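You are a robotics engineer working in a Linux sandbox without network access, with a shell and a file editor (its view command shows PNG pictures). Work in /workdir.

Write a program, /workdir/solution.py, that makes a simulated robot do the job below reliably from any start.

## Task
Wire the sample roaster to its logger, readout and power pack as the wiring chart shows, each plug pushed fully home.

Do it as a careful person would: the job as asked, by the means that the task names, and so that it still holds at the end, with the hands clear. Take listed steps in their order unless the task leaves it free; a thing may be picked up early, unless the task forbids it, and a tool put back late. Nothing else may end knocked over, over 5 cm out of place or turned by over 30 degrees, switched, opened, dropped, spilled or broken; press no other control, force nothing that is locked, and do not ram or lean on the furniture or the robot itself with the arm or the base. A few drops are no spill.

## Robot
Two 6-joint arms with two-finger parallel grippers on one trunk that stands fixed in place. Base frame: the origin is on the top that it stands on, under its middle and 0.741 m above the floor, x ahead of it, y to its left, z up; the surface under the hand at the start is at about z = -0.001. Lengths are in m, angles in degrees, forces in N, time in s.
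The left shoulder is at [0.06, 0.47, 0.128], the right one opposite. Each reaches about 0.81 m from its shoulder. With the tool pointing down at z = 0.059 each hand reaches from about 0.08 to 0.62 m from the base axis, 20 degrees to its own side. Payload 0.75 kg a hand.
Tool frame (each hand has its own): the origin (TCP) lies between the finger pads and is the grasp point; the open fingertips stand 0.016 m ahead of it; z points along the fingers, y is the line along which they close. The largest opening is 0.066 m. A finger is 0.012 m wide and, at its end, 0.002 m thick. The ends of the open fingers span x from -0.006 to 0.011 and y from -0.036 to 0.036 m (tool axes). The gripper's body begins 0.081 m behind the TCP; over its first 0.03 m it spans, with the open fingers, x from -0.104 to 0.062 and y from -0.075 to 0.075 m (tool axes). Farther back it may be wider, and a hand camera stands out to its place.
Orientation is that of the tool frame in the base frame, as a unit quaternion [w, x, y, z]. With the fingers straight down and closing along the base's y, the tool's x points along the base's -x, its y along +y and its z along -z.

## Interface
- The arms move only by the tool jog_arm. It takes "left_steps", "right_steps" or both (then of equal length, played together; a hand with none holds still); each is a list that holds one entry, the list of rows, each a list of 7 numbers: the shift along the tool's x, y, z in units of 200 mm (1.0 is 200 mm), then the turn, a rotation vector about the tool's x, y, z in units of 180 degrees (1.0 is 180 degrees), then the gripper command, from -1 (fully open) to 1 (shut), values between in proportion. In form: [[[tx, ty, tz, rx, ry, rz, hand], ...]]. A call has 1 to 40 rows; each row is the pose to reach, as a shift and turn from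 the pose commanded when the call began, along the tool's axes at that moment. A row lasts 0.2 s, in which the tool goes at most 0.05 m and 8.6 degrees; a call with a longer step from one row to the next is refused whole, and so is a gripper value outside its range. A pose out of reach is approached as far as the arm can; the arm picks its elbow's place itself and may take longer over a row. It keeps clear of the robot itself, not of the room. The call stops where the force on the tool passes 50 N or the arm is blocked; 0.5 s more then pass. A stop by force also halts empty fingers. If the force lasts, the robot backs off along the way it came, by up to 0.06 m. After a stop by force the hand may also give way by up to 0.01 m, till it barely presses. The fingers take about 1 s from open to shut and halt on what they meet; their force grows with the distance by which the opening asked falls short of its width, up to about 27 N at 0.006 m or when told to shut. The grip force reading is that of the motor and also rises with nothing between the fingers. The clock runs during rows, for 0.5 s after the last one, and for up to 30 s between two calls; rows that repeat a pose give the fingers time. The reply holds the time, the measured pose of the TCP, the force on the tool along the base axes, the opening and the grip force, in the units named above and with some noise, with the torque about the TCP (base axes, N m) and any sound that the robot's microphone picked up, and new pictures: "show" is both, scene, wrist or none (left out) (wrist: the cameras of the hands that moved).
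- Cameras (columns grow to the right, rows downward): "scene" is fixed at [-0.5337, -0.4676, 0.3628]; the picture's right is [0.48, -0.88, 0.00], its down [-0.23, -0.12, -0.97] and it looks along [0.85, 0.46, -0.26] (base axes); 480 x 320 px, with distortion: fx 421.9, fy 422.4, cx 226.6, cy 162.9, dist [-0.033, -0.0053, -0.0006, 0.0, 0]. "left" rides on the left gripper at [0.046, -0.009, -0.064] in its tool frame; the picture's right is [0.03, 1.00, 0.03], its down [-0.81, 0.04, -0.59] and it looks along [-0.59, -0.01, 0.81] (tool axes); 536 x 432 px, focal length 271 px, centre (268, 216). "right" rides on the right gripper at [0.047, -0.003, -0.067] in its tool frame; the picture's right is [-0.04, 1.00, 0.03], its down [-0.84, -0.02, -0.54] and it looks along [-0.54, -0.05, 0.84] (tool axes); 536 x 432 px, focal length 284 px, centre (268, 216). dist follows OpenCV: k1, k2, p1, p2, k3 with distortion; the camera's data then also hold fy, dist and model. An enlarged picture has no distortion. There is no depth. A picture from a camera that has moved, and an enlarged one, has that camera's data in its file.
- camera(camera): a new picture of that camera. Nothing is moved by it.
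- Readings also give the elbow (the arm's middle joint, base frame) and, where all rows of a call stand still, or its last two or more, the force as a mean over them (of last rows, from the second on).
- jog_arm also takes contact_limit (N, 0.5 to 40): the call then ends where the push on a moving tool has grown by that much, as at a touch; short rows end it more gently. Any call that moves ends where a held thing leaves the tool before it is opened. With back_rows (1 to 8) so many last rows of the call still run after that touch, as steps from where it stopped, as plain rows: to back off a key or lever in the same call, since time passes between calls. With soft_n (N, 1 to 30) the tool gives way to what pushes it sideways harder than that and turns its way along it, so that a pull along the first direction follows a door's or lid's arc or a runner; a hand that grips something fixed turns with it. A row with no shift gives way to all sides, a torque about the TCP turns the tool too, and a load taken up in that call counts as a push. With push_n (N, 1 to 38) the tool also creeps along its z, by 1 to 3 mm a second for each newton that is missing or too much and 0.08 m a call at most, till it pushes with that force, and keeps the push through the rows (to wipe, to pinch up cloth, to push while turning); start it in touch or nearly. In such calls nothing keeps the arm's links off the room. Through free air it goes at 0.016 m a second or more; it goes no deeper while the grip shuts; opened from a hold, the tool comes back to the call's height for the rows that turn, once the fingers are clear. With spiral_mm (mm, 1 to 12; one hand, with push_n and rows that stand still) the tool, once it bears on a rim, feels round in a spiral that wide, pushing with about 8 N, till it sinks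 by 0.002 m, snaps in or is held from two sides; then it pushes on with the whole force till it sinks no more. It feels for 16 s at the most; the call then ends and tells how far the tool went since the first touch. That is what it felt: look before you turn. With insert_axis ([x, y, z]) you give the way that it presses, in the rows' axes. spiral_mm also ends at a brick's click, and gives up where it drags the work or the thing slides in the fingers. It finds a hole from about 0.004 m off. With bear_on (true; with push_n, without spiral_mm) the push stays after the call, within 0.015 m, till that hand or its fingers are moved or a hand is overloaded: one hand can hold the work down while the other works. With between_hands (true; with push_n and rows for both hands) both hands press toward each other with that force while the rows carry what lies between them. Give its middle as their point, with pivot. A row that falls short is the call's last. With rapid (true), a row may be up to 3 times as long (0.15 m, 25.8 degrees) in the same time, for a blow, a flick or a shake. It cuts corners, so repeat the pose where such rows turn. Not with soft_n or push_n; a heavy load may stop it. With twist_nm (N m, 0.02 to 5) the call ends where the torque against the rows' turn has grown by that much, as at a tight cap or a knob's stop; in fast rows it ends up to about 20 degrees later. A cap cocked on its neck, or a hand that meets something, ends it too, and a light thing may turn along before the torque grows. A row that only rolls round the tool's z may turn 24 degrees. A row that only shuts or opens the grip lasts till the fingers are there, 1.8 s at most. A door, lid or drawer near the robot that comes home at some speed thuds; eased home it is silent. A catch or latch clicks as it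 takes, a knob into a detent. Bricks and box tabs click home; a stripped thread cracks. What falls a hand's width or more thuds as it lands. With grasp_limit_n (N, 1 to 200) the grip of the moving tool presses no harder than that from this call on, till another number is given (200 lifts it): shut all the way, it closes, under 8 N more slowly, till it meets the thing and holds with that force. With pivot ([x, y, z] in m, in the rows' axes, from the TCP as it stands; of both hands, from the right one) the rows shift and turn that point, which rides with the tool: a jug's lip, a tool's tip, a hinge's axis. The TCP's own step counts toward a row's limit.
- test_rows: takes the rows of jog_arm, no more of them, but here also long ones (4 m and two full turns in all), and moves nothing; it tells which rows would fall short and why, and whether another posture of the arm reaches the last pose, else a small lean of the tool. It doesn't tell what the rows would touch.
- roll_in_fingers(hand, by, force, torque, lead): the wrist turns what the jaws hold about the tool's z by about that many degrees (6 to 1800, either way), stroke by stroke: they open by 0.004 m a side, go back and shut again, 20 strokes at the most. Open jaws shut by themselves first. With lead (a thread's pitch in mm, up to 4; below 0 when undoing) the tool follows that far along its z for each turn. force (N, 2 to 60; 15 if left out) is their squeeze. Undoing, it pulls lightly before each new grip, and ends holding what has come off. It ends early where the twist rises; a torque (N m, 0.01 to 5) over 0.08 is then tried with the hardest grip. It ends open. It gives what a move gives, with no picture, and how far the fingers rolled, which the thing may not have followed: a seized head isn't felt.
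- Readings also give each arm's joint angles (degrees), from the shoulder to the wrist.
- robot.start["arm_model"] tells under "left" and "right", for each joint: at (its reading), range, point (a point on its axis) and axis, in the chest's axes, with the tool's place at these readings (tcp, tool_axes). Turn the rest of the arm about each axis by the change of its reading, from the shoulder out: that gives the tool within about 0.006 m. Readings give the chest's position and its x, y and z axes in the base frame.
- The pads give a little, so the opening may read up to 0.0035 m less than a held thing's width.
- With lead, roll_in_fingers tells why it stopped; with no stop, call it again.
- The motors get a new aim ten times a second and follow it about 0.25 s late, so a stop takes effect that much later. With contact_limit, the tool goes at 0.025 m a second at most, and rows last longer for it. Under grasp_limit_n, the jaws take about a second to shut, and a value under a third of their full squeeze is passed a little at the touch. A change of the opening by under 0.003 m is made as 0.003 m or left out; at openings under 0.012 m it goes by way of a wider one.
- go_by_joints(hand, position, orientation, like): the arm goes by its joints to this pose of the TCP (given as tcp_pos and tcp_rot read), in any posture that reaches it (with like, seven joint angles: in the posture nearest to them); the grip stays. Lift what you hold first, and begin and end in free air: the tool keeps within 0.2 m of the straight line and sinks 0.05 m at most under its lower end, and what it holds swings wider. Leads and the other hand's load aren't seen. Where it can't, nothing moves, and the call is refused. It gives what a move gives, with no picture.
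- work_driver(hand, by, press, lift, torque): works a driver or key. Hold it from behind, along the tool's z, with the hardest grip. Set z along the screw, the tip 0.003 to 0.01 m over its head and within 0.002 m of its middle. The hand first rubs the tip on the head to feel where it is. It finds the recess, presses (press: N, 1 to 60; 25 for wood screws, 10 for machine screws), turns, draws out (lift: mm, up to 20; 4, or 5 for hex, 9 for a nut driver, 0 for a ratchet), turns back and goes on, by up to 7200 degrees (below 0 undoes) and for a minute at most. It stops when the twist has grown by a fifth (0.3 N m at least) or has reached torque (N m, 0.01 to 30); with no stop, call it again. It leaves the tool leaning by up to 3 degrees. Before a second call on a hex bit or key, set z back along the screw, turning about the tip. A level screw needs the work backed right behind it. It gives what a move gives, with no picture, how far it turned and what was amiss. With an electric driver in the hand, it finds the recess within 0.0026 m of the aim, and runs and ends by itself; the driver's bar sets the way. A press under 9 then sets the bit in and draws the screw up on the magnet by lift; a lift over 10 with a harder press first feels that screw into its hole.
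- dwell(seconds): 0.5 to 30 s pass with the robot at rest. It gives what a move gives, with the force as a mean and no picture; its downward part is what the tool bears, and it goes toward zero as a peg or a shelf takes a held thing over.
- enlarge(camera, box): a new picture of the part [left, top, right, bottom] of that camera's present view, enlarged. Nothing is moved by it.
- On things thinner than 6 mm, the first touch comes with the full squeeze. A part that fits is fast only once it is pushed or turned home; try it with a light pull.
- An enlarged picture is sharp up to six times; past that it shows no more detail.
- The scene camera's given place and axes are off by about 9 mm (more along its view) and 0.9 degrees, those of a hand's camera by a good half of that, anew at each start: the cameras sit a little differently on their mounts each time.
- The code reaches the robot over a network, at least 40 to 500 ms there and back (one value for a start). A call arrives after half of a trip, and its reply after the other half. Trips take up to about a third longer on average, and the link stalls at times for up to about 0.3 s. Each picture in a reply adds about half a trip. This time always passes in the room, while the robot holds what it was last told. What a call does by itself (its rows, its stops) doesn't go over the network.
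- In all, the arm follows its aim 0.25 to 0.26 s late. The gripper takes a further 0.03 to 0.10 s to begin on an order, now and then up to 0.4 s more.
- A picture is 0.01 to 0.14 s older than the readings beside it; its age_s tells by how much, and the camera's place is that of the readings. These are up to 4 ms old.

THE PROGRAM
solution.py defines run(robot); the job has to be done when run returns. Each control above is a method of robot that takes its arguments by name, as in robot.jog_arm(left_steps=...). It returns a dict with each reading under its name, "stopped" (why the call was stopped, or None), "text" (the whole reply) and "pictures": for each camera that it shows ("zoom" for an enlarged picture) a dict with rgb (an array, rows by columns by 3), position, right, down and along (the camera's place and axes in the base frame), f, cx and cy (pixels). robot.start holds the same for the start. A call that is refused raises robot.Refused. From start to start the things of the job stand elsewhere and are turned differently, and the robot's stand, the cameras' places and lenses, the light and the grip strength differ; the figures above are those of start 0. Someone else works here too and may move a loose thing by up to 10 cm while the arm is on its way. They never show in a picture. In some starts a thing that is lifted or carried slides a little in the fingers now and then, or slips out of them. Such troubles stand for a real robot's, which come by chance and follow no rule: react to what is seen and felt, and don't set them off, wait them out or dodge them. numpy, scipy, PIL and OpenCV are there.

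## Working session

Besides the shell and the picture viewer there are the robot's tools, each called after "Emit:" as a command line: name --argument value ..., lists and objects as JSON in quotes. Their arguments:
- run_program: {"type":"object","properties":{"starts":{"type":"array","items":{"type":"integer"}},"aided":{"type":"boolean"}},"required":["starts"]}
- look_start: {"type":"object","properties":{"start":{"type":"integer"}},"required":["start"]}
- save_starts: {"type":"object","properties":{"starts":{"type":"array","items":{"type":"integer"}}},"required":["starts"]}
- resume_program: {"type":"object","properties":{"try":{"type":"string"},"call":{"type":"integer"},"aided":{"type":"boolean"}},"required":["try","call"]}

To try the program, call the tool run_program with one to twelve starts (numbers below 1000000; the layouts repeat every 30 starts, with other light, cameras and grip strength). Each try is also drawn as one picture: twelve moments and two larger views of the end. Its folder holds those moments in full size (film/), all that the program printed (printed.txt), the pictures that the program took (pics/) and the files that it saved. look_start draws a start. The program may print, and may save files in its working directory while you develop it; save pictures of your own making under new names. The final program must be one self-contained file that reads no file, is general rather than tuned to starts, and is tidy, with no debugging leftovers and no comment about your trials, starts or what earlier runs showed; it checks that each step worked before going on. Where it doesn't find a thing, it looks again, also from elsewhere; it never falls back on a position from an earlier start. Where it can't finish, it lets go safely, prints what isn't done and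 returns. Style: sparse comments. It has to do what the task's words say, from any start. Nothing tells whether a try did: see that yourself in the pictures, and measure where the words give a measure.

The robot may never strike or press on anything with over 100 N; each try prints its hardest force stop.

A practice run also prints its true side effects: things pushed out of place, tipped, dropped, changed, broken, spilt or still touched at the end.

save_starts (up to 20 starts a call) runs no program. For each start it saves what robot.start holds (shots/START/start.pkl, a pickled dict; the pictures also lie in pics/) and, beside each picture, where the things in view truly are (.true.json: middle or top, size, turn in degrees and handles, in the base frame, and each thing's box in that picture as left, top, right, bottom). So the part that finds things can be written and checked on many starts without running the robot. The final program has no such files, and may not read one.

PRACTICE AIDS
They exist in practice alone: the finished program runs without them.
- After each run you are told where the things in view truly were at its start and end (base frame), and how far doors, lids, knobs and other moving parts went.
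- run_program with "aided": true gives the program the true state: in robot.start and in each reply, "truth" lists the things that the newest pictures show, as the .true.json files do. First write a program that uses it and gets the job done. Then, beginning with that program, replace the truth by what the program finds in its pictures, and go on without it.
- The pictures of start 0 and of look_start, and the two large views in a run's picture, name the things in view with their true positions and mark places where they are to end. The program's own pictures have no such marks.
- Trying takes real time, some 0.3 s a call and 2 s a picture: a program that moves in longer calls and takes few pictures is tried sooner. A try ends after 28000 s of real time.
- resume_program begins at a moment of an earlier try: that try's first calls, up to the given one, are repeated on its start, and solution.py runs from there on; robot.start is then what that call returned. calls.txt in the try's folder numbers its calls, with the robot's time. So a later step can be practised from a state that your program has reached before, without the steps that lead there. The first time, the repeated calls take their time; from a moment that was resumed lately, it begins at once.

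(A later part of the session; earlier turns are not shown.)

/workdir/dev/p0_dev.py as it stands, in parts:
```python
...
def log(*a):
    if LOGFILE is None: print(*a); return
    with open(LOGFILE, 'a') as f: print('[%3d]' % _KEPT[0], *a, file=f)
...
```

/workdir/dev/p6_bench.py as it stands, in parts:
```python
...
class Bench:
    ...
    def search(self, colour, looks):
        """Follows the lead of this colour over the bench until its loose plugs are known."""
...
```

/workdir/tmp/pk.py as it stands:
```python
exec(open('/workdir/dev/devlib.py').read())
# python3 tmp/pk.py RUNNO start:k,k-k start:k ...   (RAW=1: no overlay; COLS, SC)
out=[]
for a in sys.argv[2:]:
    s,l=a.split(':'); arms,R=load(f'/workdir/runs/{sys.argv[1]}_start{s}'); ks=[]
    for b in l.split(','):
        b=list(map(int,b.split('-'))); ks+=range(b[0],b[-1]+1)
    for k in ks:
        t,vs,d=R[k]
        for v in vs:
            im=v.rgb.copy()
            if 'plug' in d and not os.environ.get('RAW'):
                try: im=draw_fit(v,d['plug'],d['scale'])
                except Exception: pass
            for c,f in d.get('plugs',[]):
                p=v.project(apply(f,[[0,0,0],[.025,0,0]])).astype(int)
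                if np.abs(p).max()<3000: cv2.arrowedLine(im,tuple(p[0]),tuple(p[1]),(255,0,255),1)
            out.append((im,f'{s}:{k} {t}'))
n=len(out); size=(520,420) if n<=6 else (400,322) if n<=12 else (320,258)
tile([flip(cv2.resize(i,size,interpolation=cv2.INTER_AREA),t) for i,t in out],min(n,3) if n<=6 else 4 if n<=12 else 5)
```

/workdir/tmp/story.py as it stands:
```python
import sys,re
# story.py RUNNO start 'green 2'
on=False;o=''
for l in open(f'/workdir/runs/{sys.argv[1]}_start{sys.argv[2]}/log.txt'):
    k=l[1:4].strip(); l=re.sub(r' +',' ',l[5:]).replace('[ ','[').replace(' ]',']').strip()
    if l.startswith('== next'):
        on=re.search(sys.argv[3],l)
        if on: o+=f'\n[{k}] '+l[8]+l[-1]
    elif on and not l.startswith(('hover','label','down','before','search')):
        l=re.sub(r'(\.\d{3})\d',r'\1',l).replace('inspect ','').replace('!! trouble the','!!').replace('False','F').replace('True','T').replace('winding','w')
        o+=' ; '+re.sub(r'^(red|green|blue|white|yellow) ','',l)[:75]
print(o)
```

```bash
cd /workdir; cat > tmp/gp.py <<'E'
import sys,re,glob,numpy as np
for d in sorted(glob.glob(f'/workdir/runs/{sys.argv[1]}_start*')):
    G={}
    for l in open(d+'/log.txt'):
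        m=re.search(r'gap \w+ (\d) (\S+) (\S+)',l)
        if m: G.setdefault(int(m[1]),[]).append((float(m[2]),float(m[3])))
    print(d.split('start')[1],' '.join(f"{k}:"+'/'.join(f'{g:.1f}'+('?' if s<.66 else '') for g,s in G[k]) for k in sorted(G)))
E
python3 tmp/gp.py 020; sed -n '/^\[ 66\]/,/^\[ 67\]/p' runs/020_start135/log.txt | sed 's/  */ /g' | cut -c1-130; sed -n '/^\[ 80\]/,/^\[ 81\]/p' runs/020_start140/log.txt | sed 's/  */ /g' | cut -c1-130;  sed -n '/^\[ 21\]/,/^\[ 24\]/p' runs/020_start140/log.txt | sed 's/  */ /g' | cut -c1-130
```

```text
132 0:-0.3/0.1 1:-0.1/-0.0 2:0.1/0.1 3:0.1/0.2 4:0.2/0.4 5:-0.0/0.0 6:0.0/0.3 7:0.0 8:0.0/0.1 9:-0.1/0.0
133 0:-0.0/0.1 1:-0.2/0.0 2:3.1/-1.1/-1.1 3:-0.1/0.1 4:-0.2/0.2 5:-0.1 6:-0.2/0.1 7:0.2/0.2 8:-0.0/0.2 9:0.0/0.0
134 0:0.0/0.1 1:0.0/0.1 2:-0.0/0.2 3:0.3/0.6 4:0.1/0.2 5:-0.0 6:-0.1/-0.0 7:0.1/0.0 8:0.1/0.1 9:0.3/0.2
135 0:-0.1/-0.0 1:0.1/0.1 2:0.1/0.1 3:0.3/0.4 4:0.1/0.3 5:0.0 6:-0.1/0.2 7:0.3/0.3 8:0.0/0.1 9:-2.7/-2.6
136 0:0.0/0.1 1:0.0/0.1 2:0.1/0.1 3:0.3/0.3 4:0.4/0.4 5:0.3 6:0.3/0.4 7:-0.1/-0.1 8:0.3/0.3 9:-2.5/-2.6
137 0:-0.0/0.0 1:-0.1/-0.1 2:-0.2/-0.1 3:-0.3/-0.2 4:-0.2/-0.1 5:0.1 6:-0.2/-0.1 7:0.1/0.1 8:-0.1/0.0 9:0.5/0.5
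138 0:0.0/0.1 1:-0.1/0.2 2:-0.1/0.1 3:0.5 4:0.5/0.6 5:0.0/0.1 6:0.1/0.1 7:-0.0/0.0 8:0.2/0.3 9:0.2/0.2
139 0:0.0/0.1 1:0.0 2:0.0/0.4 3:0.4/0.4 4:0.2/0.3 5:-0.0/0.0 6:-0.2/-0.2 7:0.1/0.1 8:-0.0/0.1 9:-2.6/-2.7
140 0:0.2/0.3 1:-0.1/0.1 2:3.5/-0.1/-0.0 3:0.5/0.5 4:0.1/0.1 5:-0.1 6:0.0/-0.1 7:0.1/0.1 8:0.3/0.2 9:0.5/0.4
141 0:-0.2/-0.0 1:-0.1/-0.0 2:-0.2/0.1 3:-0.2/0.1 4:0.4/0.6 5:0.2 6:0.2/0.3 7:0.0/0.0 8:0.5/0.4 9:-0.0/0.1
142 0:-0.0/0.1 1:-0.0/0.0 2:0.0/0.2 3:-0.1/0.2 4:0.1/0.3 5:-0.0/0.1 6:0.2/0.2 7:-0.0 8:0.3/0.2 9:0.1/0.6
143 0:-0.1/0.3 1:-0.0/0.2/0.2 2:-0.0/0.1/0.0 3:-0.0/0.4/0.2 4:0.1/0.3/0.3 5:0.0/0.0 6:-0.1/0.6/0.7 7:-0.1/-0.1 8:0.3/0.2 9:-2.5/-2.5
[ 66] sight [ 0. 0.2 -0.16] 0.97
[ 66] before [-3.7 -0.1 -0.1] for 0.0 -0.1 -0.0
[ 66] advance [ 1.5 -0.1 0.8] for 0.0 -0.1 -0.0
[ 66] f [-5. -1. -3.] [ 5. -1. -1.] [ 30. -28. -1.]
[ 66] press 10 [ 7.9 0.7 -0.1] 
[ 66] f [-11. 3. 2.] [ 8. -4. -2.] [ 40. -42. 0.]
[ 66] press 10.0 [11.7 0.5 -0.1] 
[ 66] f [-12. 6. 0.] [11. -6. -3.] [ 29. -26. -1.]
[ 66] press 10.0 [12.6 0.4 -0.3] 
[ 66] f [-11. 6. -3.] [10. -6. -1.] [ 34. -23. -1.]
[ 66] press 17.5 [14.2 0.3 -0.3] *
[ 66] ~ 561.8 ['stopped in row 6 (left hand): the arm was blocked; one']
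[ 66] f [-1. 5. -2.] [-0. 0. -0.] [ 47. -30. -1.]
[ 66] home 25.0 [14.8 0.3 -0.9] *
[ 66] label [ 0. 0.01 -0.01] 0.93
[ 66] gap red 4 0.1 1.0 left tilt -1.5 1.0
[ 67] search white [0.3319 0.0211 0.0005]
[ 80] sight [-0. -0.52 0.22] 0.98
[ 80] before [-3.3 0.1 1.1] for 0.1 -0.0 -0.0
[ 80] advance [-0.1 1. -0.2] for 0.1 -0.0 -0.0
[ 80] f [-17. -1. 2.] [31. -1. -1.] [33. 1. -7.]
[ 80] press 10 [ 3.3 -0.8 0.6] 
[ 80] f [-21. -0. 6.] [30. -2. -1.] [33. 1. -7.]
[ 80] press 10.0 [ 5.6 -0.5 0.4] 
[ 80] f [-33. -2. 7.] [37. -2. -2.] [48. 1. -7.]
[ 80] press 17.5 [ 8.1 -1.1 0.4] *
[ 80] ~ 552.8 ['stopped in row 6 (right hand): the force on the tool passed its limit at 54 N (the readings are from after the sto
[ 80] f [0. 1. 1.] [-0. 0. -0.] [48. -0. -7.]
[ 80] home 25.0 [ 8.1 -1. 0.5] *
[ 80] label [ 0. 0.41 -0.09] 0.95
[ 80] gap white 9 0.46 1.0 right tilt 0.5 0.4
[ 82] == next white 7
[ 83] inspect white [ 0.2939 -0.1046 -0.0007] 95 0.92 d [-0.18 0.007]
[ 84] grip 0.29 right 25 0 False winding 97 hind 0.108
[ 84] hover [ 0.4 -0.2 0.2] [-0.01 0.01 1. ] 0.94 z 6.9
[ 85] hover [0.1 0. 0.1] [-0.03 0. 1. ] 0.93 z 7.1
[ 86] miss [-0.5 -0.6 0.4]
[ 86] shut 15.0 roll 0.0
[ 86] held [ 3.5 -1. 18.2] [ 0.5 -0.5 0.8] 0.96
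[ 88] sight [ 0. -0.14 0.19] 0.98
[ 88] before [-2.8 0.7 0.1] for 0.1 -0.0 -0.0
[ 88] advance [-0.2 0.2 -0.7] for 0.1 -0.0 -0.0
[ 88] f [-17. -6. 1.] [23. 15. -5.] [28. 16. -3.]
[ 88] press 10 [ 3.3 -0.5 -0. ] 
[ 88] f [-18. -5. 2.] [27. 17. -5.] [28. 16. -3.]
[ 88] press 10.0 [ 3.4 -0.5 -0.1] 
[ 88] f [-10. -0. -0.] [18. 9. -0.] [36. 16. -3.]
[ 88] press 17.5 [ 8.1 -0.4 -0.2] *
[ 88] ~ 604.4 ['stopped in row 9 (right hand): the arm was blocked; one']
[ 88] f [ 2. 0. -1.] [-0. -0. -0.] [44. 15. -3.]
[ 88] home 25.0 [ 8.4 -0.4 -0.2] *
[ 88] label [ 0. -0.01 -0.2 ] 0.96
[ 88] gap white 7 0.08 1.0 right tilt -1.0 0.0
[ 89] == next blue 6
[ 91] inspect blue [ 0.2542 -0.0817 -0.0007] 93 0.96 d [-0.22 0.007]
[ 92] grip 0.02 right 25 0 False winding 95 hind 0.0
[ 92] hover [ 0.6 0.6 -0.4] [-0.05 0.01 1. ] 0.97 z 6.4
[ 93] hover [ 0.2 -0.3 0.7] [-0.06 0. 1. ] 0.97 z 7.0
[ 94] miss [ 0.3 -0.6 1.5]
[ 94] shut 15.0 roll 0.0
[ 94] held [ 4. -1.1 18.7] [ 0.6 0.1 -0.1] 0.96
[ 96] sight [-0. -0.23 -0.07] 0.97
[ 96] before [-4. -0.4 -0.8] for 0.1 -0.0 -0.0
[ 96] advance [ 1. 1. -0.4] for 0.1 -0.0 -0.0
[ 96] f [-16. -6. 1.] [23. 16. -4.] [28. 18. -3.]
[ 96] press 10 [ 0.8 2.7 -1.1] 
[ 96] before [-3.8 0.5 1. ] for 0.7 0.0 -0.2
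[ 96] advance [ 0.9 1.8 -1.2] for 0.7 0.0 -0.2
[ 96] f [-18. -6. 4.] [23. 16. -3.] [28. 18. -3.]
[ 96] press 10 [ 1. 4.2 -2. ] 
[ 96] before [-2.8 0.5 -0.5] for 0.8 0.0 -0.2
[ 96] advance [ 0.9 1.7 -0.7] for 0.8 0.0 -0.2
[ 96] f [-18. -7. 4.] [18. 10. -4.] [28. 19. -3.]
[ 96] press 10 [ 0.7 3.5 -1.3] 
[ 96] held [ 4.1 -1.1 18.6] [ 0.1 0. -0.3] 0.97
[ 98] sight [-0. 0.19 0.38] 0.97
[ 98] before [-3.3 0.2 0.2] for 0.1 -0.0 -0.0
[ 98] advance [ 0.6 0. -0.1] for 0.1 -0.0 -0.0
[ 98] f [-12. -1. 0.] [13. 6. -4.] [28. 18. -3.]
[ 98] press 10 [ 4.8 -0.7 -0.3] 
[ 98] f [-12. -4. -0.] [19. 12. -4.] [36. 26. -2.]
[ 98] press 10.0 [ 7.9 -0.8 -0.3] *
[ 98] ~ 679.0 ['stopped in row 7 (right hand): the arm was blocked; one']
[ 98] f [1. 2. 1.] [-0. -0. -0.] [42. 18. -3.]
[ 98] home 17.5 [ 9. -0.6 -0.4] *
[ 98] label [ 0. -0.16 -0.46] 0.95
[ 98] gap blue 6 0.02 1.0 right tilt -0.9 0.4
[ 99] == next yellow 1
[100] inspect yellow [ 0.3455 0.2337 -0.0007] 47 1.0 d [-0.139 0.007]
[101] grip 0.04 left 30 0 False winding 48 hind 0.0
[101] hover [-0.8 -0.6 0.4] [0.01 0. 1. ] 0.92 z 7.2
[102] hover [ 0. 0.2 -0.2] [ 0.01 -0. 1. ] 0.95 z 7.0
[103] miss [ 0.4 -0.8 -1. ]
[103] shut 15.0 roll 0.0
[103] held [ 2.9 0.3 16.2] [1.4 0.4 0. ] 0.79
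[105] sight [0. 0.23 0.15] 0.97
[105] before [-4.8 -0.6 -1.2] for 0.0 -0.0 -0.0
[105] advance [ 1. -0.5 -0.4] for 0.0 -0.0 -0.0
[105] f [-11. 1. 0.] [14. -7. -3.] [ 28. -17. -4.]
[105] press 10 [ 7.1 -0.2 0.3] 
[105] f [-17. 4. 3.] [ 28. -18. -5.] [ 36. -23. -4.]
[105] press 10.0 [ 8.7 -0.5 0.4] 
[105] f [-18. 3. 5.] [ 8. 2. -4.] [ 44. -24. -4.]
[105] press 17.5 [13. -0.2 0.3] *
[105] ~ 727.5 ['stopped in row 7 (left hand): the force on the tool passed its limit at 50 N (the readings are from after the stop
[105] f [-1. 2. 2.] [-0. 0. -0.] [ 44. -17. -4.]
[105] home 25.0 [12.9 -0.3 0.2] *
[105] label [-0. -0.48 0.26] 0.96
[105] gap yellow 1 -0.05 1.0 left tilt -0.9 0.6
[107] search yellow [ 0.2509 -0.067 -0.0013]
[108] search yellow [ 0.1994 -0.1155 -0.0013]
[109] == next yellow 5
[110] inspect yellow [ 0.2125 -0.1768 -0.0004] -104 0.97 d [-0.259 0.007]
[111] grip 0.02 right 25 0 False winding -102 hind 0.0
[111] hover [-0.1 1.6 0.4] [-0.02 -0.01 1. ] 0.95 z 7.5
[112] hover [-0.3 -0.4 -0.4] [-0.01 -0. 1. ] 0.98 z 7.0
[113] miss [0.1 1.7 0.7]
[113] shut 15.0 roll -0.01
[113] held [ 4.2 -1.1 17.3] [ 0.1 0.3 -0.3] 0.97
[115] sight [-0. -0.06 0.25] 0.96
[115] before [-3.9 -1.1 -1.3] for 0.1 -0.0 -0.0
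[115] advance [ 0.4 0.2 -0.4] for 0.1 -0.0 -0.0
[115] f [-10. -3. 0.] [11. 7. -2.] [29. 22. -2.]
[115] press 10 [ 6.8 -0.6 -0.1] 
[115] f [-13. -3. 5.] [16. 10. -3.] [37. 31. -2.]
[115] press 10.0 [ 8.3 -0.7 -0.3] 
[115] f [-7. 2. -3.] [ 3. -4. -3.] [45. 31. -1.]
[115] press 17.5 [12.2 -0.8 -0. ] *
[115] ~ 793.9 ['stopped in row 6 (right hand): the arm was blocked; one']
[115] f [2. 2. 2.] [-0. -0. -0.] [45. 22. -2.]
[115] home 25.0 [12.1 -0.6 -0.1] *
[115] label [ 0. -0.15 -0.39] 0.96
[115] gap yellow 5 -0.06 1.0 right tilt -0.6 -0.4
[116] label [-0. -0.22 0.17] 0.95
[116] gap red 0 0.32 1.0 left tilt -0.8 0.4
[117] label [ 0. -0.31 0.22] 0.96
[117] gap yellow 1 0.05 1.0 left tilt -0.9 0.5
[118] label [ 0. -0.15 0.14] 0.95
[118] gap green 2 -0.0 1.0 left tilt -0.4 0.4
[119] label [ 0. -0.26 0.51] 0.95
[119] gap green 3 0.52 1.0 right tilt -1.4 0.8
[120] label [ 0. -0.12 0.58] 0.96
[120] gap red 4 0.14 1.0 right tilt -1.4 0.1
[121] label [ 0. 0.07 -0.03] 0.95
[121] gap white 7 0.07 1.0 right tilt -0.6 0.1
[122] label [ 0. 0.24 -0.04] 0.96
[122] gap blue 8 0.2 1.0 right tilt -1.2 0.2
[123] label [0. 0.28 0.11] 0.94
[123] gap white 9 0.37 1.0 right tilt 0.3 0.0
[124] label [ 0. -0.05 -0.2 ] 0.96
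[124] gap blue 6 -0.12 1.0 right tilt -0.7 0.5
[125] RESULT ++++++++++
[ 21] sight [0. 0.04 0.38] 0.98
[ 21] before [-2.8 0. -0.2] for 0.0 -0.1 -0.0
[ 21] advance [ 2. 0.7 -0.5] for 0.0 -0.1 -0.0
[ 21] f [-7. 1. -2.] [ 3. 3. -5.] [ 28. -20. -3.]
[ 21] press 10 [ 8.6 0.9 -0.7] 
[ 21] f [-18. 8. 3.] [ 16. -11. -7.] [ 36. -28. -3.]
[ 21] press 10.0 [10.1 1. -0.7] 
[ 21] f [-17. 6. 7.] [15. -9. -4.] [ 39. -23. -3.]
[ 21] press 17.5 [10.1 0.9 -1.1] 
[ 21] ~ 163.8 ['stopped in row 12 (left hand): the arm was blocked; one']
[ 21] f [-1. 2. 1.] [-0. 0. -0.] [ 47. -23. -3.]
[ 21] press 25.0 [10.2 0.9 -1.6] 
[ 21] ~ 166.5 ['stopped in row 6 (left hand): the arm was blocked; one']
[ 21] f [-2. 2. 2.] [-0. 0. -0.] [ 54. -23. -3.]
[ 21] press 32.5 [10.6 0.7 -1.8] 
[ 21] ~ 169.3 ['stopped in row 6 (left hand): the arm was blocked; one']
[ 21] f [-0. 1. 1.] [-0. 0. -0.] [ 60. -22. -3.]
[ 21] press 40.0 [10.8 0.6 -1.8] 
[ 21] held [ 2.6 0.6 16. ] [ 0.2 -0.7 -0.1] 0.88
[ 22] label [ 0. -0.14 0.13] 0.94
[ 22] gap green 2 3.5 1.0 left tilt -1.7 -1.8
[ 23] down [ 0.3 -1.1 -0.3]
[ 23] regrip -0.02145122309042475 4.7
[ 23] f [-15. 4. 0.] [ 18. -12. -5.] [ 31. -19. -4.]
[ 23] shove 14 [-22.2 -0.4 -4.6] False
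[ 23] ~ 190.3 ['stopped in row 12 (left hand): the arm was blocked; one']
[ 23] f [0. 1. 1.] [-0. 0. -0.] [ 40. -19. -4.]
[ 23] shove 23 [-18.1 -1.3 -6.2] True
[ 23] ~ 193.1 ['stopped in row 6 (left hand): the arm was blocked; one']
[ 23] f [-0. 1. 1.] [-0. 0. -0.] [ 48. -20. -4.]
[ 23] shove 31 [-18.1 -1.5 -6.4] True
[ 23] label [ 0. -0.39 -0.01] 0.95
[ 23] gap green 2 -0.07 1.0 left tilt -0.3 0.3
[ 25] == next blue 8
[ 26] inspect blue [ 0.4511 -0.4297 -0.0003] -78 0.98 d [-0.015 0.007]
[ 27] rake 0.002 0 right 24
[ 27] down [-3.4 -0.7 -1.9]
[ 29] == next blue 8
[ 30] inspect blue [ 0.4469 -0.4315 -0.0008] -87 0.92 d [-0.019 0.007]
[ 31] rake 0.006 0 right 24
[ 31] down [-4. 0.6 -2.2]
[ 33] == next blue 8
[ 34] inspect blue [ 0.4416 -0.4312 -0.0008] -92 0.92 d [-0.025 0.007]
[ 35] rake 0.012 0 right 24
[ 35] down [-0.4 -0.8 -1.1]
[ 37] == next blue 8
[ 38] inspect blue [ 0.39 -0.4232 -0.0005] -112 0.94 d [-0.076 0.007]
[ 39] grip 0.02 right 25 0 False winding -111 hind 0.0
[ 39] hover [ 0.1 0.7 -0.3] [0.01 0. 1. ] 0.95 z 6.6
[ 40] hover [-0.1 -0. 0. ] [0.02 0. 1. ] 0.96 z 6.7
[ 41] miss [-0.7 0.7 0. ]
[ 41] shut 15.0 roll -0.0
[ 41] held [ 3. -1.1 16.4] [-0.1 0.9 -0.7] 0.99
[ 43] sight [ 0. -0.4 0.21] 0.97
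[ 43] before [-3.6 -0.3 0.1] for 0.1 -0.0 -0.0
[ 43] advance [1.3 0.1 0. ] for 0.1 -0.0 -0.0
[ 43] f [-15. -2. 2.] [18. 6. -7.] [31. 9. -5.]
[ 43] press 10 [ 4.6 -0.5 -0. ] 
[ 43] f [-16. -4. 3.] [24. 10. -6.] [40. 12. -5.]
[ 43] press 10.0 [ 9.2 -0.4 0.1] *
[ 43] ~ 318.8 ['stopped in row 6 (right hand): the force on the tool passed its limit at 54 N (the readings are from after the sto
[ 43] f [ 1. 1. -2.] [-0. 0. -0.] [44. 8. -5.]
[ 43] home 17.5 [ 9.2 -0.3 0. ] *
[ 43] label [ 0. 0.15 -0.42] 0.96
[ 43] gap blue 8 0.26 1.0 right tilt -2.0 0.3
[ 45] == next green 3
[ 46] inspect green [ 0.3549 -0.1947 -0.0007] -83 0.92 d [-0.117 0.007]
[ 47] snare 0.05
[ 47] grip 0.02 right 25 0 False winding -82 hind 0.0
[ 47] hover [-0.3 0.8 -0.2] [-0.02 -0.01 1. ] 0.99 z 6.6
[ 48] hover [-0. -0.2 -0.1] [-0.01 -0.01 1. ] 0.99 z 6.5
[ 49] miss [-0.2 1.4 -0.3]
[ 49] shut 15.0 roll -0.01
[ 49] held [ 3.3 -1.1 17. ] [ 0.2 -0.2 -0.3] 0.97
[ 51] sight [ 0. -0.02 -0.23] 0.96
[ 51] before [-4. -1.5 -0.3] for 0.1 0.0 -0.0
[ 51] advance [ 1.4 -0.1 -0.8] for 0.1 0.0 -0.0
[ 51] f [-9. -8. -2.] [-15. -30. -5.] [38. 41. 1.]
[ 51] press 10 [ 8.4 -0.5 -0.4] 
[ 51] f [-10. -3. 6.] [-26. -46. -9.] [55. 65. 4.]
[ 51] press 10.0 [13.2 -0.7 -0.5] *
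[ 51] ~ 366.2 ['stopped in row 5 (right hand): the arm was blocked; one']
[ 51] f [5. 8. 4.] [-0. -0. -0.] [56. 47. 2.]
[ 51] home 17.5 [13.1 -0.6 -0.5] *
[ 51] label [ 0. -0.01 0.81] 0.95
[ 51] gap green 3 0.49 1.0 right tilt -1.9 0.6
[ 52] == next blue 6
[ 53] !! trouble the blue plug is no longer where it was
[ 53] search blue [ 0.345 -0.2698 -0.0013]
[ 54] search blue [ 0.2994 -0.1184 -0.0013]
[ 55] == next red 0
[ 56] inspect red [ 0.4491 0.2184 -0.0008] 36 0.97 d [-0.035 0.007]
[ 57] grip 0.04 left 30 0 False winding 38 hind 0.0
[ 57] hover [-0.9 -0.6 0.3] [0.02 0. 1. ] 0.95 z 6.9
[ 58] hover [ 0.3 0.2 -0.4] [ 0.02 -0.01 1. ] 0.96 z 6.5
[ 59] miss [ 0.5 -0.2 1.1]
[ 59] shut 15.0 roll -0.0
[ 59] held [ 3.1 0.8 18.8] [ 0.9 -0.3 0.6] 0.9
[ 61] sight [0. 0.16 0.23] 0.96
[ 61] before [-5.1 0. 0.1] for 0.0 -0.1 -0.0
[ 61] advance [ 2. -0.6 -0.1] for 0.0 -0.1 -0.0
[ 61] f [-9. 2. -2.] [ 20. -11. -1.] [ 29. -14. -4.]
[ 61] press 10 [ 7.7 0.4 -0.1] 
[ 61] f [-18. 4. 1.] [ 30. -17. -4.] [ 37. -19. -4.]
[ 61] press 10.0 [10. 0.4 -0.5] 
[ 61] f [-18. 1. 0.] [ 24. -10. -3.] [ 40. -16. -4.]
[ 61] press 17.5 [13.3 0.3 -0.4] *
[ 61] f [-20. 3. 1.] [22. -9. -5.] [ 45. -14. -4.]
[ 61] home 25.0 [14.4 0.2 -0.1] *
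[ 61] label [ 0. -0.51 0.35] 0.94
[ 61] gap red 0 0.17 1.0 left tilt -1.2 -0.2
[ 63] == next red 4
[ 64] inspect red [ 0.3161 -0.1896 -0.0006] -103 0.86 d [-0.155 0.007]
[ 65] tow 0.12 9 right [0.027 0.086 0. ] beyond 0.0
[ 65] down [ 0.5 0.2 -0.3]
[ 66] cord 2.5
[ 67] == next red 4
[ 68] inspect red [ 0.3517 -0.1304 -0.0009] -68 1.0 d [-0.121 0.007]
[ 69] grip 0.02 right 25 0 False winding -66 hind 0.0
[ 69] hover [-0.5 0.9 -0.1] [-0.01 -0. 1. ] 0.98 z 6.5
[ 70] hover [0.1 0.1 0.1] [-0.02 -0. 1. ] 0.99 z 6.7
[ 71] miss [-0.3 -0.3 -1.1]
[ 71] shut 15.0 roll 0.0
[ 71] held [ 2.4 -1.1 16.7] [ 0.1 -0.6 -0.9] 0.97
[ 73] sight [ 0. -0.01 -0.11] 0.96
[ 73] before [-5. -0.5 0.7] for 0.1 0.0 -0.0
[ 73] advance [ 0.7 0. -0.3] for 0.1 0.0 -0.0
[ 73] f [-7. -2. -1.] [12. 10. -1.] [31. 27. -1.]
[ 73] press 10 [ 7.3 -0.6 0.1] 
[ 73] f [-12. -4. 2.] [ 8. 3. -3.] [42. 40. -0.]
[ 73] press 10.0 [10.1 -0.7 -0.1] 
[ 73] f [-13. -6. 4.] [ 6. -1. -4.] [37. 33. -0.]
[ 73] press 10.0 [12.7 -0.6 0. ] *
[ 73] ~ 506.7 ['stopped in row 5 (right hand): the arm was blocked; one']
[ 73] f [ 2. 1. -5.] [-0. -0. -0.] [46. 29. -1.]
[ 73] home 17.5 [12.6 -0.7 -0.1] *
[ 73] label [ 0. -0.14 0.21] 0.96
[ 73] gap red 4 0.07 1.0 right tilt -1.0 0.2
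[ 74] == next white 9
[ 75] inspect white [ 0.3648 -0.3868 -0.0002] -79 0.98 d [-0.102 0.007]
[ 76] grip 0.02 right 25 0 False winding -78 hind 0.0
[ 76] hover [-0.2 1.4 0.2] [-0.01 -0. 1. ] 1.0 z 7.4
[ 77] hover [-0. -0.2 -0.5] [-0.01 -0.01 1. ] 1.0 z 7.0
[ 78] miss [ 0.4 -0.8 0.6]
[ 78] shut 15.0 roll -0.0
[ 78] held [ 4. -1.1 17.3] [ 0.5 0.2 -0.8] 0.97
[ 80] sight [-0. -0.52 0.22] 0.98
[ 80] before [-3.3 0.1 1.1] for 0.1 -0.0 -0.0
[ 80] advance [-0.1 1. -0.2] for 0.1 -0.0 -0.0
[ 80] f [-17. -1. 2.] [31. -1. -1.] [33. 1. -7.]
[ 80] press 10 [ 3.3 -0.8 0.6] 
[ 80] f [-21. -0. 6.] [30. -2. -1.] [33. 1. -7.]
[ 80] press 10.0 [ 5.6 -0.5 0.4] 
[ 80] f [-33. -2. 7.] [37. -2. -2.] [48. 1. -7.]
[ 80] press 17.5 [ 8.1 -1.1 0.4] *
[ 80] ~ 552.8 ['stopped in row 6 (right hand): the force on the tool passed its limit at 54 N (the readings are from after the sto
[ 80] f [0. 1. 1.] [-0. 0. -0.] [48. -0. -7.]
[ 80] home 25.0 [ 8.1 -1. 0.5] *
[ 80] label [ 0. 0.41 -0.09] 0.95
[ 80] gap white 9 0.46 1.0 right tilt 0.5 0.4
[ 82] == next white 7
[ 83] inspect white [ 0.2939 -0.1046 -0.0007] 95 0.92 d [-0.18 0.007]
[ 84] grip 0.29 right 25 0 False winding 97 hind 0.108
[ 84] hover [ 0.4 -0.2 0.2] [-0.01 0.01 1. ] 0.94 z 6.9
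[ 85] hover [0.1 0. 0.1] [-0.03 0. 1. ] 0.93 z 7.1
[ 86] miss [-0.5 -0.6 0.4]
[ 86] shut 15.0 roll 0.0
[ 86] held [ 3.5 -1. 18.2] [ 0.5 -0.5 0.8] 0.96
[ 88] sight [ 0. -0.14 0.19] 0.98
[ 88] before [-2.8 0.7 0.1] for 0.1 -0.0 -0.0
[ 88] advance [-0.2 0.2 -0.7] for 0.1 -0.0 -0.0
[ 88] f [-17. -6. 1.] [23. 15. -5.] [28. 16. -3.]
[ 88] press 10 [ 3.3 -0.5 -0. ] 
[ 88] f [-18. -5. 2.] [27. 17. -5.] [28. 16. -3.]
[ 88] press 10.0 [ 3.4 -0.5 -0.1] 
[ 88] f [-10. -0. -0.] [18. 9. -0.] [36. 16. -3.]
[ 88] press 17.5 [ 8.1 -0.4 -0.2] *
[ 88] ~ 604.4 ['stopped in row 9 (right hand): the arm was blocked; one']
[ 88] f [ 2. 0. -1.] [-0. -0. -0.] [44. 15. -3.]
[ 88] home 25.0 [ 8.4 -0.4 -0.2] *
[ 88] label [ 0. -0.01 -0.2 ] 0.96
[ 88] gap white 7 0.08 1.0 right tilt -1.0 0.0
[ 89] == next blue 6
[ 91] inspect blue [ 0.2542 -0.0817 -0.0007] 93 0.96 d [-0.22 0.007]
[ 92] grip 0.02 right 25 0 False winding 95 hind 0.0
[ 92] hover [ 0.6 0.6 -0.4] [-0.05 0.01 1. ] 0.97 z 6.4
[ 93] hover [ 0.2 -0.3 0.7] [-0.06 0. 1. ] 0.97 z 7.0
[ 94] miss [ 0.3 -0.6 1.5]
[ 94] shut 15.0 roll 0.0
[ 94] held [ 4. -1.1 18.7] [ 0.6 0.1 -0.1] 0.96
[ 96] sight [-0. -0.23 -0.07] 0.97
[ 96] before [-4. -0.4 -0.8] for 0.1 -0.0 -0.0
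[ 96] advance [ 1. 1. -0.4] for 0.1 -0.0 -0.0
[ 96] f [-16. -6. 1.] [23. 16. -4.] [28. 18. -3.]
[ 96] press 10 [ 0.8 2.7 -1.1] 
[ 96] before [-3.8 0.5 1. ] for 0.7 0.0 -0.2
[ 96] advance [ 0.9 1.8 -1.2] for 0.7 0.0 -0.2
[ 96] f [-18. -6. 4.] [23. 16. -3.] [28. 18. -3.]
[ 96] press 10 [ 1. 4.2 -2. ] 
[ 96] before [-2.8 0.5 -0.5] for 0.8 0.0 -0.2
[ 96] advance [ 0.9 1.7 -0.7] for 0.8 0.0 -0.2
[ 96] f [-18. -7. 4.] [18. 10. -4.] [28. 19. -3.]
[ 96] press 10 [ 0.7 3.5 -1.3] 
[ 96] held [ 4.1 -1.1 18.6] [ 0.1 0. -0.3] 0.97
[ 98] sight [-0. 0.19 0.38] 0.97
[ 98] before [-3.3 0.2 0.2] for 0.1 -0.0 -0.0
[ 98] advance [ 0.6 0. -0.1] for 0.1 -0.0 -0.0
[ 98] f [-12. -1. 0.] [13. 6. -4.] [28. 18. -3.]
[ 98] press 10 [ 4.8 -0.7 -0.3] 
[ 98] f [-12. -4. -0.] [19. 12. -4.] [36. 26. -2.]
[ 98] press 10.0 [ 7.9 -0.8 -0.3] *
[ 98] ~ 679.0 ['stopped in row 7 (right hand): the arm was blocked; one']
[ 98] f [1. 2. 1.] [-0. -0. -0.] [42. 18. -3.]
[ 98] home 17.5 [ 9. -0.6 -0.4] *
[ 98] label [ 0. -0.16 -0.46] 0.95
[ 98] gap blue 6 0.02 1.0 right tilt -0.9 0.4
[ 99] == next yellow 1
[100] inspect yellow [ 0.3455 0.2337 -0.0007] 47 1.0 d [-0.139 0.007]
[101] grip 0.04 left 30 0 False winding 48 hind 0.0
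[101] hover [-0.8 -0.6 0.4] [0.01 0. 1. ] 0.92 z 7.2
[102] hover [ 0. 0.2 -0.2] [ 0.01 -0. 1. ] 0.95 z 7.0
[103] miss [ 0.4 -0.8 -1. ]
[103] shut 15.0 roll 0.0
[103] held [ 2.9 0.3 16.2] [1.4 0.4 0. ] 0.79
[105] sight [0. 0.23 0.15] 0.97
[105] before [-4.8 -0.6 -1.2] for 0.0 -0.0 -0.0
[105] advance [ 1. -0.5 -0.4] for 0.0 -0.0 -0.0
[105] f [-11. 1. 0.] [14. -7. -3.] [ 28. -17. -4.]
[105] press 10 [ 7.1 -0.2 0.3] 
[105] f [-17. 4. 3.] [ 28. -18. -5.] [ 36. -23. -4.]
[105] press 10.0 [ 8.7 -0.5 0.4] 
[105] f [-18. 3. 5.] [ 8. 2. -4.] [ 44. -24. -4.]
[105] press 17.5 [13. -0.2 0.3] *
[105] ~ 727.5 ['stopped in row 7 (left hand): the force on the tool passed its limit at 50 N (the readings are from after the stop
[105] f [-1. 2. 2.] [-0. 0. -0.] [ 44. -17. -4.]
[105] home 25.0 [12.9 -0.3 0.2] *
[105] label [-0. -0.48 0.26] 0.96
[105] gap yellow 1 -0.05 1.0 left tilt -0.9 0.6
[107] search yellow [ 0.2509 -0.067 -0.0013]
[108] search yellow [ 0.1994 -0.1155 -0.0013]
[109] == next yellow 5
[110] inspect yellow [ 0.2125 -0.1768 -0.0004] -104 0.97 d [-0.259 0.007]
[111] grip 0.02 right 25 0 False winding -102 hind 0.0
[111] hover [-0.1 1.6 0.4] [-0.02 -0.01 1. ] 0.95 z 7.5
[112] hover [-0.3 -0.4 -0.4] [-0.01 -0. 1. ] 0.98 z 7.0
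[113] miss [0.1 1.7 0.7]
[113] shut 15.0 roll -0.01
[113] held [ 4.2 -1.1 17.3] [ 0.1 0.3 -0.3] 0.97
[115] sight [-0. -0.06 0.25] 0.96
[115] before [-3.9 -1.1 -1.3] for 0.1 -0.0 -0.0
[115] advance [ 0.4 0.2 -0.4] for 0.1 -0.0 -0.0
[115] f [-10. -3. 0.] [11. 7. -2.] [29. 22. -2.]
[115] press 10 [ 6.8 -0.6 -0.1] 
[115] f [-13. -3. 5.] [16. 10. -3.] [37. 31. -2.]
[115] press 10.0 [ 8.3 -0.7 -0.3] 
[115] f [-7. 2. -3.] [ 3. -4. -3.] [45. 31. -1.]
[115] press 17.5 [12.2 -0.8 -0. ] *
[115] ~ 793.9 ['stopped in row 6 (right hand): the arm was blocked; one']
[115] f [2. 2. 2.] [-0. -0. -0.] [45. 22. -2.]
[115] home 25.0 [12.1 -0.6 -0.1] *
[115] label [ 0. -0.15 -0.39] 0.96
[115] gap yellow 5 -0.06 1.0 right tilt -0.6 -0.4
[116] label [-0. -0.22 0.17] 0.95
[116] gap red 0 0.32 1.0 left tilt -0.8 0.4
[117] label [ 0. -0.31 0.22] 0.96
[117] gap yellow 1 0.05 1.0 left tilt -0.9 0.5
[118] label [ 0. -0.15 0.14] 0.95
[118] gap green 2 -0.0 1.0 left tilt -0.4 0.4
[119] label [ 0. -0.26 0.51] 0.95
[119] gap green 3 0.52 1.0 right tilt -1.4 0.8
[120] label [ 0. -0.12 0.58] 0.96
[120] gap red 4 0.14 1.0 right tilt -1.4 0.1
[121] label [ 0. 0.07 -0.03] 0.95
[121] gap white 7 0.07 1.0 right tilt -0.6 0.1
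[122] label [ 0. 0.24 -0.04] 0.96
[122] gap blue 8 0.2 1.0 right tilt -1.2 0.2
[123] label [0. 0.28 0.11] 0.94
[123] gap white 9 0.37 1.0 right tilt 0.3 0.0
[124] label [ 0. -0.05 -0.2 ] 0.96
[124] gap blue 6 -0.12 1.0 right tilt -0.7 0.5
[125] RESULT ++++++++++
```

```bash
cd /workdir && python3 tmp/story.py 020 134 'blue 8' | cut -c1-200; python3 tmp/story.py 020 140 'blue 8' | cut -c1-200;  python3 tmp/story.py 020 142 'blue 8' | cut -c1-200; python3 tmp/story.py 020 143 'white 7' | cut -c1-150 | sed -n '1,9p;46,60p'; python3 tmp/story.py 020 133 'green' | cut -c1-330
```

```text
[14] b8 ; [0.359 -0.297 0.005] -100 0.91 d [-0.008 0.006] ; rake -0.004 0 right 24
[18] b8 ; [0.358 -0.298 0.006] -98 1.0 d [-0.01 0.006] ; rake -0.002 0 right 24
[22] b8 ; [0.356 -0.299 0.005] -96 1.0 d [-0.011 0.006] ; rake 0.0 0 right 30
[26] b8 ; [0.353 -0.299 0.006] -96 0.99 d [-0.015 0.007] ; tow 0.31 27 right [-0.16 0.001 0.] beyond 0.0 ; cord 2.9
[32] b8 ; [0.311 -0.247 0.006] -38 1.0 d [-0.065 0.007] ; grip 0.02 right 25 0 F w -28 hind 0.0 ; miss [-0.7 0.3 0.2] ; shut 15.0 roll -0.01 ; held [2.5 -0.2 18.3] [-0.3 -1.1 -0.1] 0.95 ; sight [0. 0.

[25] b8 ; [0.451 -0.429 -0.000] -78 0.98 d [-0.015 0.007] ; rake 0.002 0 right 24
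[29] b8 ; [0.446 -0.431 -0.000] -87 0.92 d [-0.019 0.007] ; rake 0.006 0 right 24
[33] b8 ; [0.441 -0.431 -0.000] -92 0.92 d [-0.025 0.007] ; rake 0.012 0 right 24
[37] b8 ; [0.39 -0.423 -0.000] -112 0.94 d [-0.076 0.007] ; grip 0.02 right 25 0 F w -111 hind 0.0 ; miss [-0.7 0.7 0.] ; shut 15.0 roll -0.0 ; held [3. -1.1 16.4] [-0.1 0.9 -0.7] 0.99 ; sight [0. -0.

[14] b8 ; [0.399 -0.346 -0.004] -88 0.9 d [-0.015 0.007] ; rake 0.004 0 right 30
[18] b8 ; [0.398 -0.347 -0.004] -89 1.0 d [-0.016 0.007] ; rake 0.004 0 right 24
[22] b8 ; [0.395 -0.347 -0.003] -91 0.95 d [-0.019 0.007] ; rake 0.008 0 right 30
[26] b8 ; [0.393 -0.347 -0.003] -91 0.97 d [-0.02 0.007] ; tow 0.28 27 right [-0.042 0.206 0.] beyond 0.0 ; cord 2.1
[34] b8 ; [0.355 -0.146 -0.004] -81 0.92 d [-0.072 0.007] ; grip 0.32 right 25 0 F w -77 hind 0.117 ; miss [-1.2 1.6 -0.8] ; shut 14.9 roll -0.0 ; held [0.4 -0. 18.3] [-1.4 -2.2 -1.3] 0.99 ; sight [0.

[125] w7 ; [0.415 -0.403 -0.005] -68 0.97 d [-0.013 0.007] ; rake -0.004 -20 right 24
[128] w7 ; [0.415 -0.403 -0.005] -69 0.97 d [-0.013 0.008] ; rake -0.004 -20 right 24
[131] w7 ; [0.415 -0.403 -0.005] -69 0.97 d [-0.013 0.007] ; rake -0.004 -20 right 24
[134] w7 ; [0.415 -0.403 -0.005] -68 0.97 d [-0.013 0.007] ; rake -0.004 -20 right 24
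[137] w7 ; [0.415 -0.403 -0.005] -68 0.97 d [-0.013 0.007] ; rake -0.004 -20 right 24
[140] w7 ; [0.415 -0.403 -0.005] -68 0.98 d [-0.013 0.007] ; rake -0.004 -20 right 24
[143] w7 ; [0.415 -0.403 -0.005] -69 0.99 d [-0.013 0.007] ; rake -0.004 -20 right 24
[146] w7 ; [0.415 -0.402 -0.005] -68 0.98 d [-0.013 0.007] ; rake -0.004 -20 right 24
[287] w7 ; [0.415 -0.397 -0.005] -68 0.92 d [-0.013 0.007] ; rake -0.002 -20 right 24
[290] w7 ; [0.415 -0.397 -0.005] -68 0.92 d [-0.013 0.007] ; rake -0.004 -20 right 24
[293] w7 ; [0.416 -0.398 -0.005] -68 0.92 d [-0.013 0.007] ; rake -0.004 -20 right 24
[298] w7 ; [0.415 -0.397 -0.005] -68 0.94 d [-0.013 0.008] ; rake -0.004 -20 right 24
[301] w7 ; [0.415 -0.397 -0.005] -68 0.94 d [-0.013 0.007] ; tow 0.19 9 right [-0.16 0.007 0.] beyond 0.0 ; cord 2.6 ; ~ 1920.3 ['heard: pop', "stoppe
[306] w7 ; [0.341 -0.359 -0.003] -35 0.94 d [-0.089 0.01] ; grip 0.02 right 25 0 F w -33 hind 0.0 ; miss [0.7 1. 0.7] ; shut 11.4 roll 1.32 ; held [3.

[17] g2 ; !! green plug is no longer where it was
[40] g2 ; !! green plug is no longer where it was
[44] g3 ; [0.453 -0.230 -0.004] -107 0.97 d [-0.038 0.007] ; grip 1.3 right 25 0 T w -112 hind 0.008 ; miss [1.1 -0.1 0.3] ; shut 15.1 roll -0.0 ; spot ready -112 0 0 ; lay down [0.282 -0.184 -0.005] 5
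[71] g3 ; [0.234 -0.300 -0.004] -115 0.92 d [-0.262 0.006] ; grip 0.08 right 25 0 F w -120 hind 0.0 ; miss [0.7 0.3 -0.7] ; shut 15.1 roll -0.0 ; held [2.3 -0.1 16.2] [0.1 -5.6 -0.3] 0.88 ; sight [0. -0.29 0.1] 0.96 ; !! plug has slid too far in the fingers ; spot ready -1 0 0 ; lay down [0.388 0.065 -0.005] 5
[79] g3 ; [0.461 0.026 -0.004] 95 0.92 d [-0.008 0.007] ; rake -0.006 -20 left 30
[85] g3 ; [0.459 0.026 -0.004] 90 0.92 d [-0.009 0.007] ; rake -0.004 -20 left 30
[89] g3 ; [0.459 0.026 -0.004] 87 0.94 d [-0.01 0.007] ; rake -0.004 -20 left 30
[96] g3 ; [0.458 0.026 -0.004] 85 0.9 d [-0.01 0.007] ; snare 0.14 ; tow 0.28 35 right [-0.09 -0.133 0.] beyond 0.0 ; cord 0.0 ; !! fingers do not hold the green cord alone
[101] g2 ; [0.367 0.063 -0.004] 15 0.99 d [-0.099 0.007] ; grip 0.04 left 30 0 F w 11 hind 0.0 ; miss [0.9 -1.4 -0.7] ; shut 11.2 roll -1.56 ; held [3.5 0.8 15.7] [1.2 -0.3 -4.4] 0.88 ; sight [0. 0.1 -0.15] 0.97 ; !! plug has slid too far in the fingers ; spot ready 0 0 0 ; lay down [0.380 0.160 -0.005] 5
[110] g3 ; [0.462 -0.038 -0.005] 72 0.55 d [-0.012 0.006] ; rake 0.0 0 right 24
[113] g3 ; [0.437 -0.046 -0.004] 68 0.95 d [-0.038 0.007] ; rake 0.018 0 right 24
[117] g3 ; [0.417 -0.05 -0.004] 77 0.91 d [-0.058 0.006] ; grip 1.39 right 0 0 F w 72 hind 0.001 ; miss [-0.2 0.6 -0.1] ; shut 15.1 roll 0.0 ; spot ready 72 22 0 ; lay down [0.399 -0.072 -0.005] 26
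[123] g3 ; [0.423 -0.114 -0.004] 27 0.99 d [-0.057 0.006] ; grip 0.08 right 25 0 F w 22 hind 0.0 ; miss [-0.6 0.8 0.1] ; shut 15.1 roll 0.0 ; held [2.3 -0.1 17.3] [-0.3 -0.1 0.4] 0.96 ; sight [-0. 0.24 0.15] 0.96 ; advance [1.2 -0.6 0.4] for 0.0 -0.0 -0.0 ; f [2. 11. 2.] [26. 38. 5.] [62. 89. 8.] ; press 10 [7.4 0.1 0.1] ; f [-7
[141] g2 ; [0.395 0.152 -0.004] -64 0.94 d [-0.066 0.007] ; grip 0.04 left 30 0 F w -69 hind 0.0 ; miss [0.6 -2.2 -0.7] ; shut 11.2 roll 1.57 ; held [3. 0.9 17.4] [1.6 0.1 3.5] 0.9 ; sight [0. 0.14 0.41] 0.97 ; advance [2.7 -0.3 -0.8] for 0.0 -0.0 -0.0 ; f [-23. 9. 7.] [24. -14. -6.] [26. -15. -4.] ; press 10 [2.5 0.4 -0.4] ; f 
```

```bash
cd /workdir && python3 tmp/story.py 020 143 'white 9' | cut -c1-260; grep -h search runs/020_start143/log.txt | awk '{print $(NF-3) $(NF-4)}' | grep -oE 'red|yellow|green|blue|white' | sort | uniq -c | tr '\n' ' '; grep -h 'gap white 9' runs/020_start13{5,6}/log.txt | cut -c1-70; python3 tmp/pk.py 020 135:74 136:78 137:84 133:13,16,39 143:44,45,123,124,303,304
```

```text
[40] w9 ; [0.244 -0.120 -0.005] 106 0.96 d [-0.194 0.007] ; snare 0.125 ; grip 1.02 right 25 0 F w -252 hind 0.0 ; miss [0. -1.3 -0.4] ; shut 15.2 roll 0.0 ; spot reachable -252 -151 0 ; lay down [0.231 -0.184 -0.006] -153
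[48] w9 ; [0.219 -0.160 -0.005] -163 0.97 d [-0.218 0.007] ; grip 1.22 right 25 0 T w -161 hind 0.0 ; miss [0.6 0.6 -1.1] ; shut 15.2 roll -0.0 ; spot ready -161 0 0 ; lay down [0.256 -0.167 -0.006] -2
[103] w9 ; [0.224 -0.150 -0.003] -90 0.88 d [-0.213 0.009] ; grip 0.45 right 15 -0.004 F w -88 hind 0.0 ; miss [-0.3 0.6 -0.1] ; shut 15.2 roll 0.29 ; held [-0.3 -1.1 17.7] [0.8 5. -0.5] 0.91 ; sight [0. 0.24 0.34] 0.97 ; advance [0.5 -0.1 -0.6] for 0.0 0.0 0.
     62 white       1 yellow [ 74]   gap white 9 -2.66 0.8 right tilt 0.4 0.4
[107]   gap white 9 -2.64 0.84 right tilt 0.1 0.4
[ 78]   gap white 9 -2.5 0.83 right tilt -0.2 0.1
[110]   gap white 9 -2.57 0.9 right tilt -0.2 0.3
```

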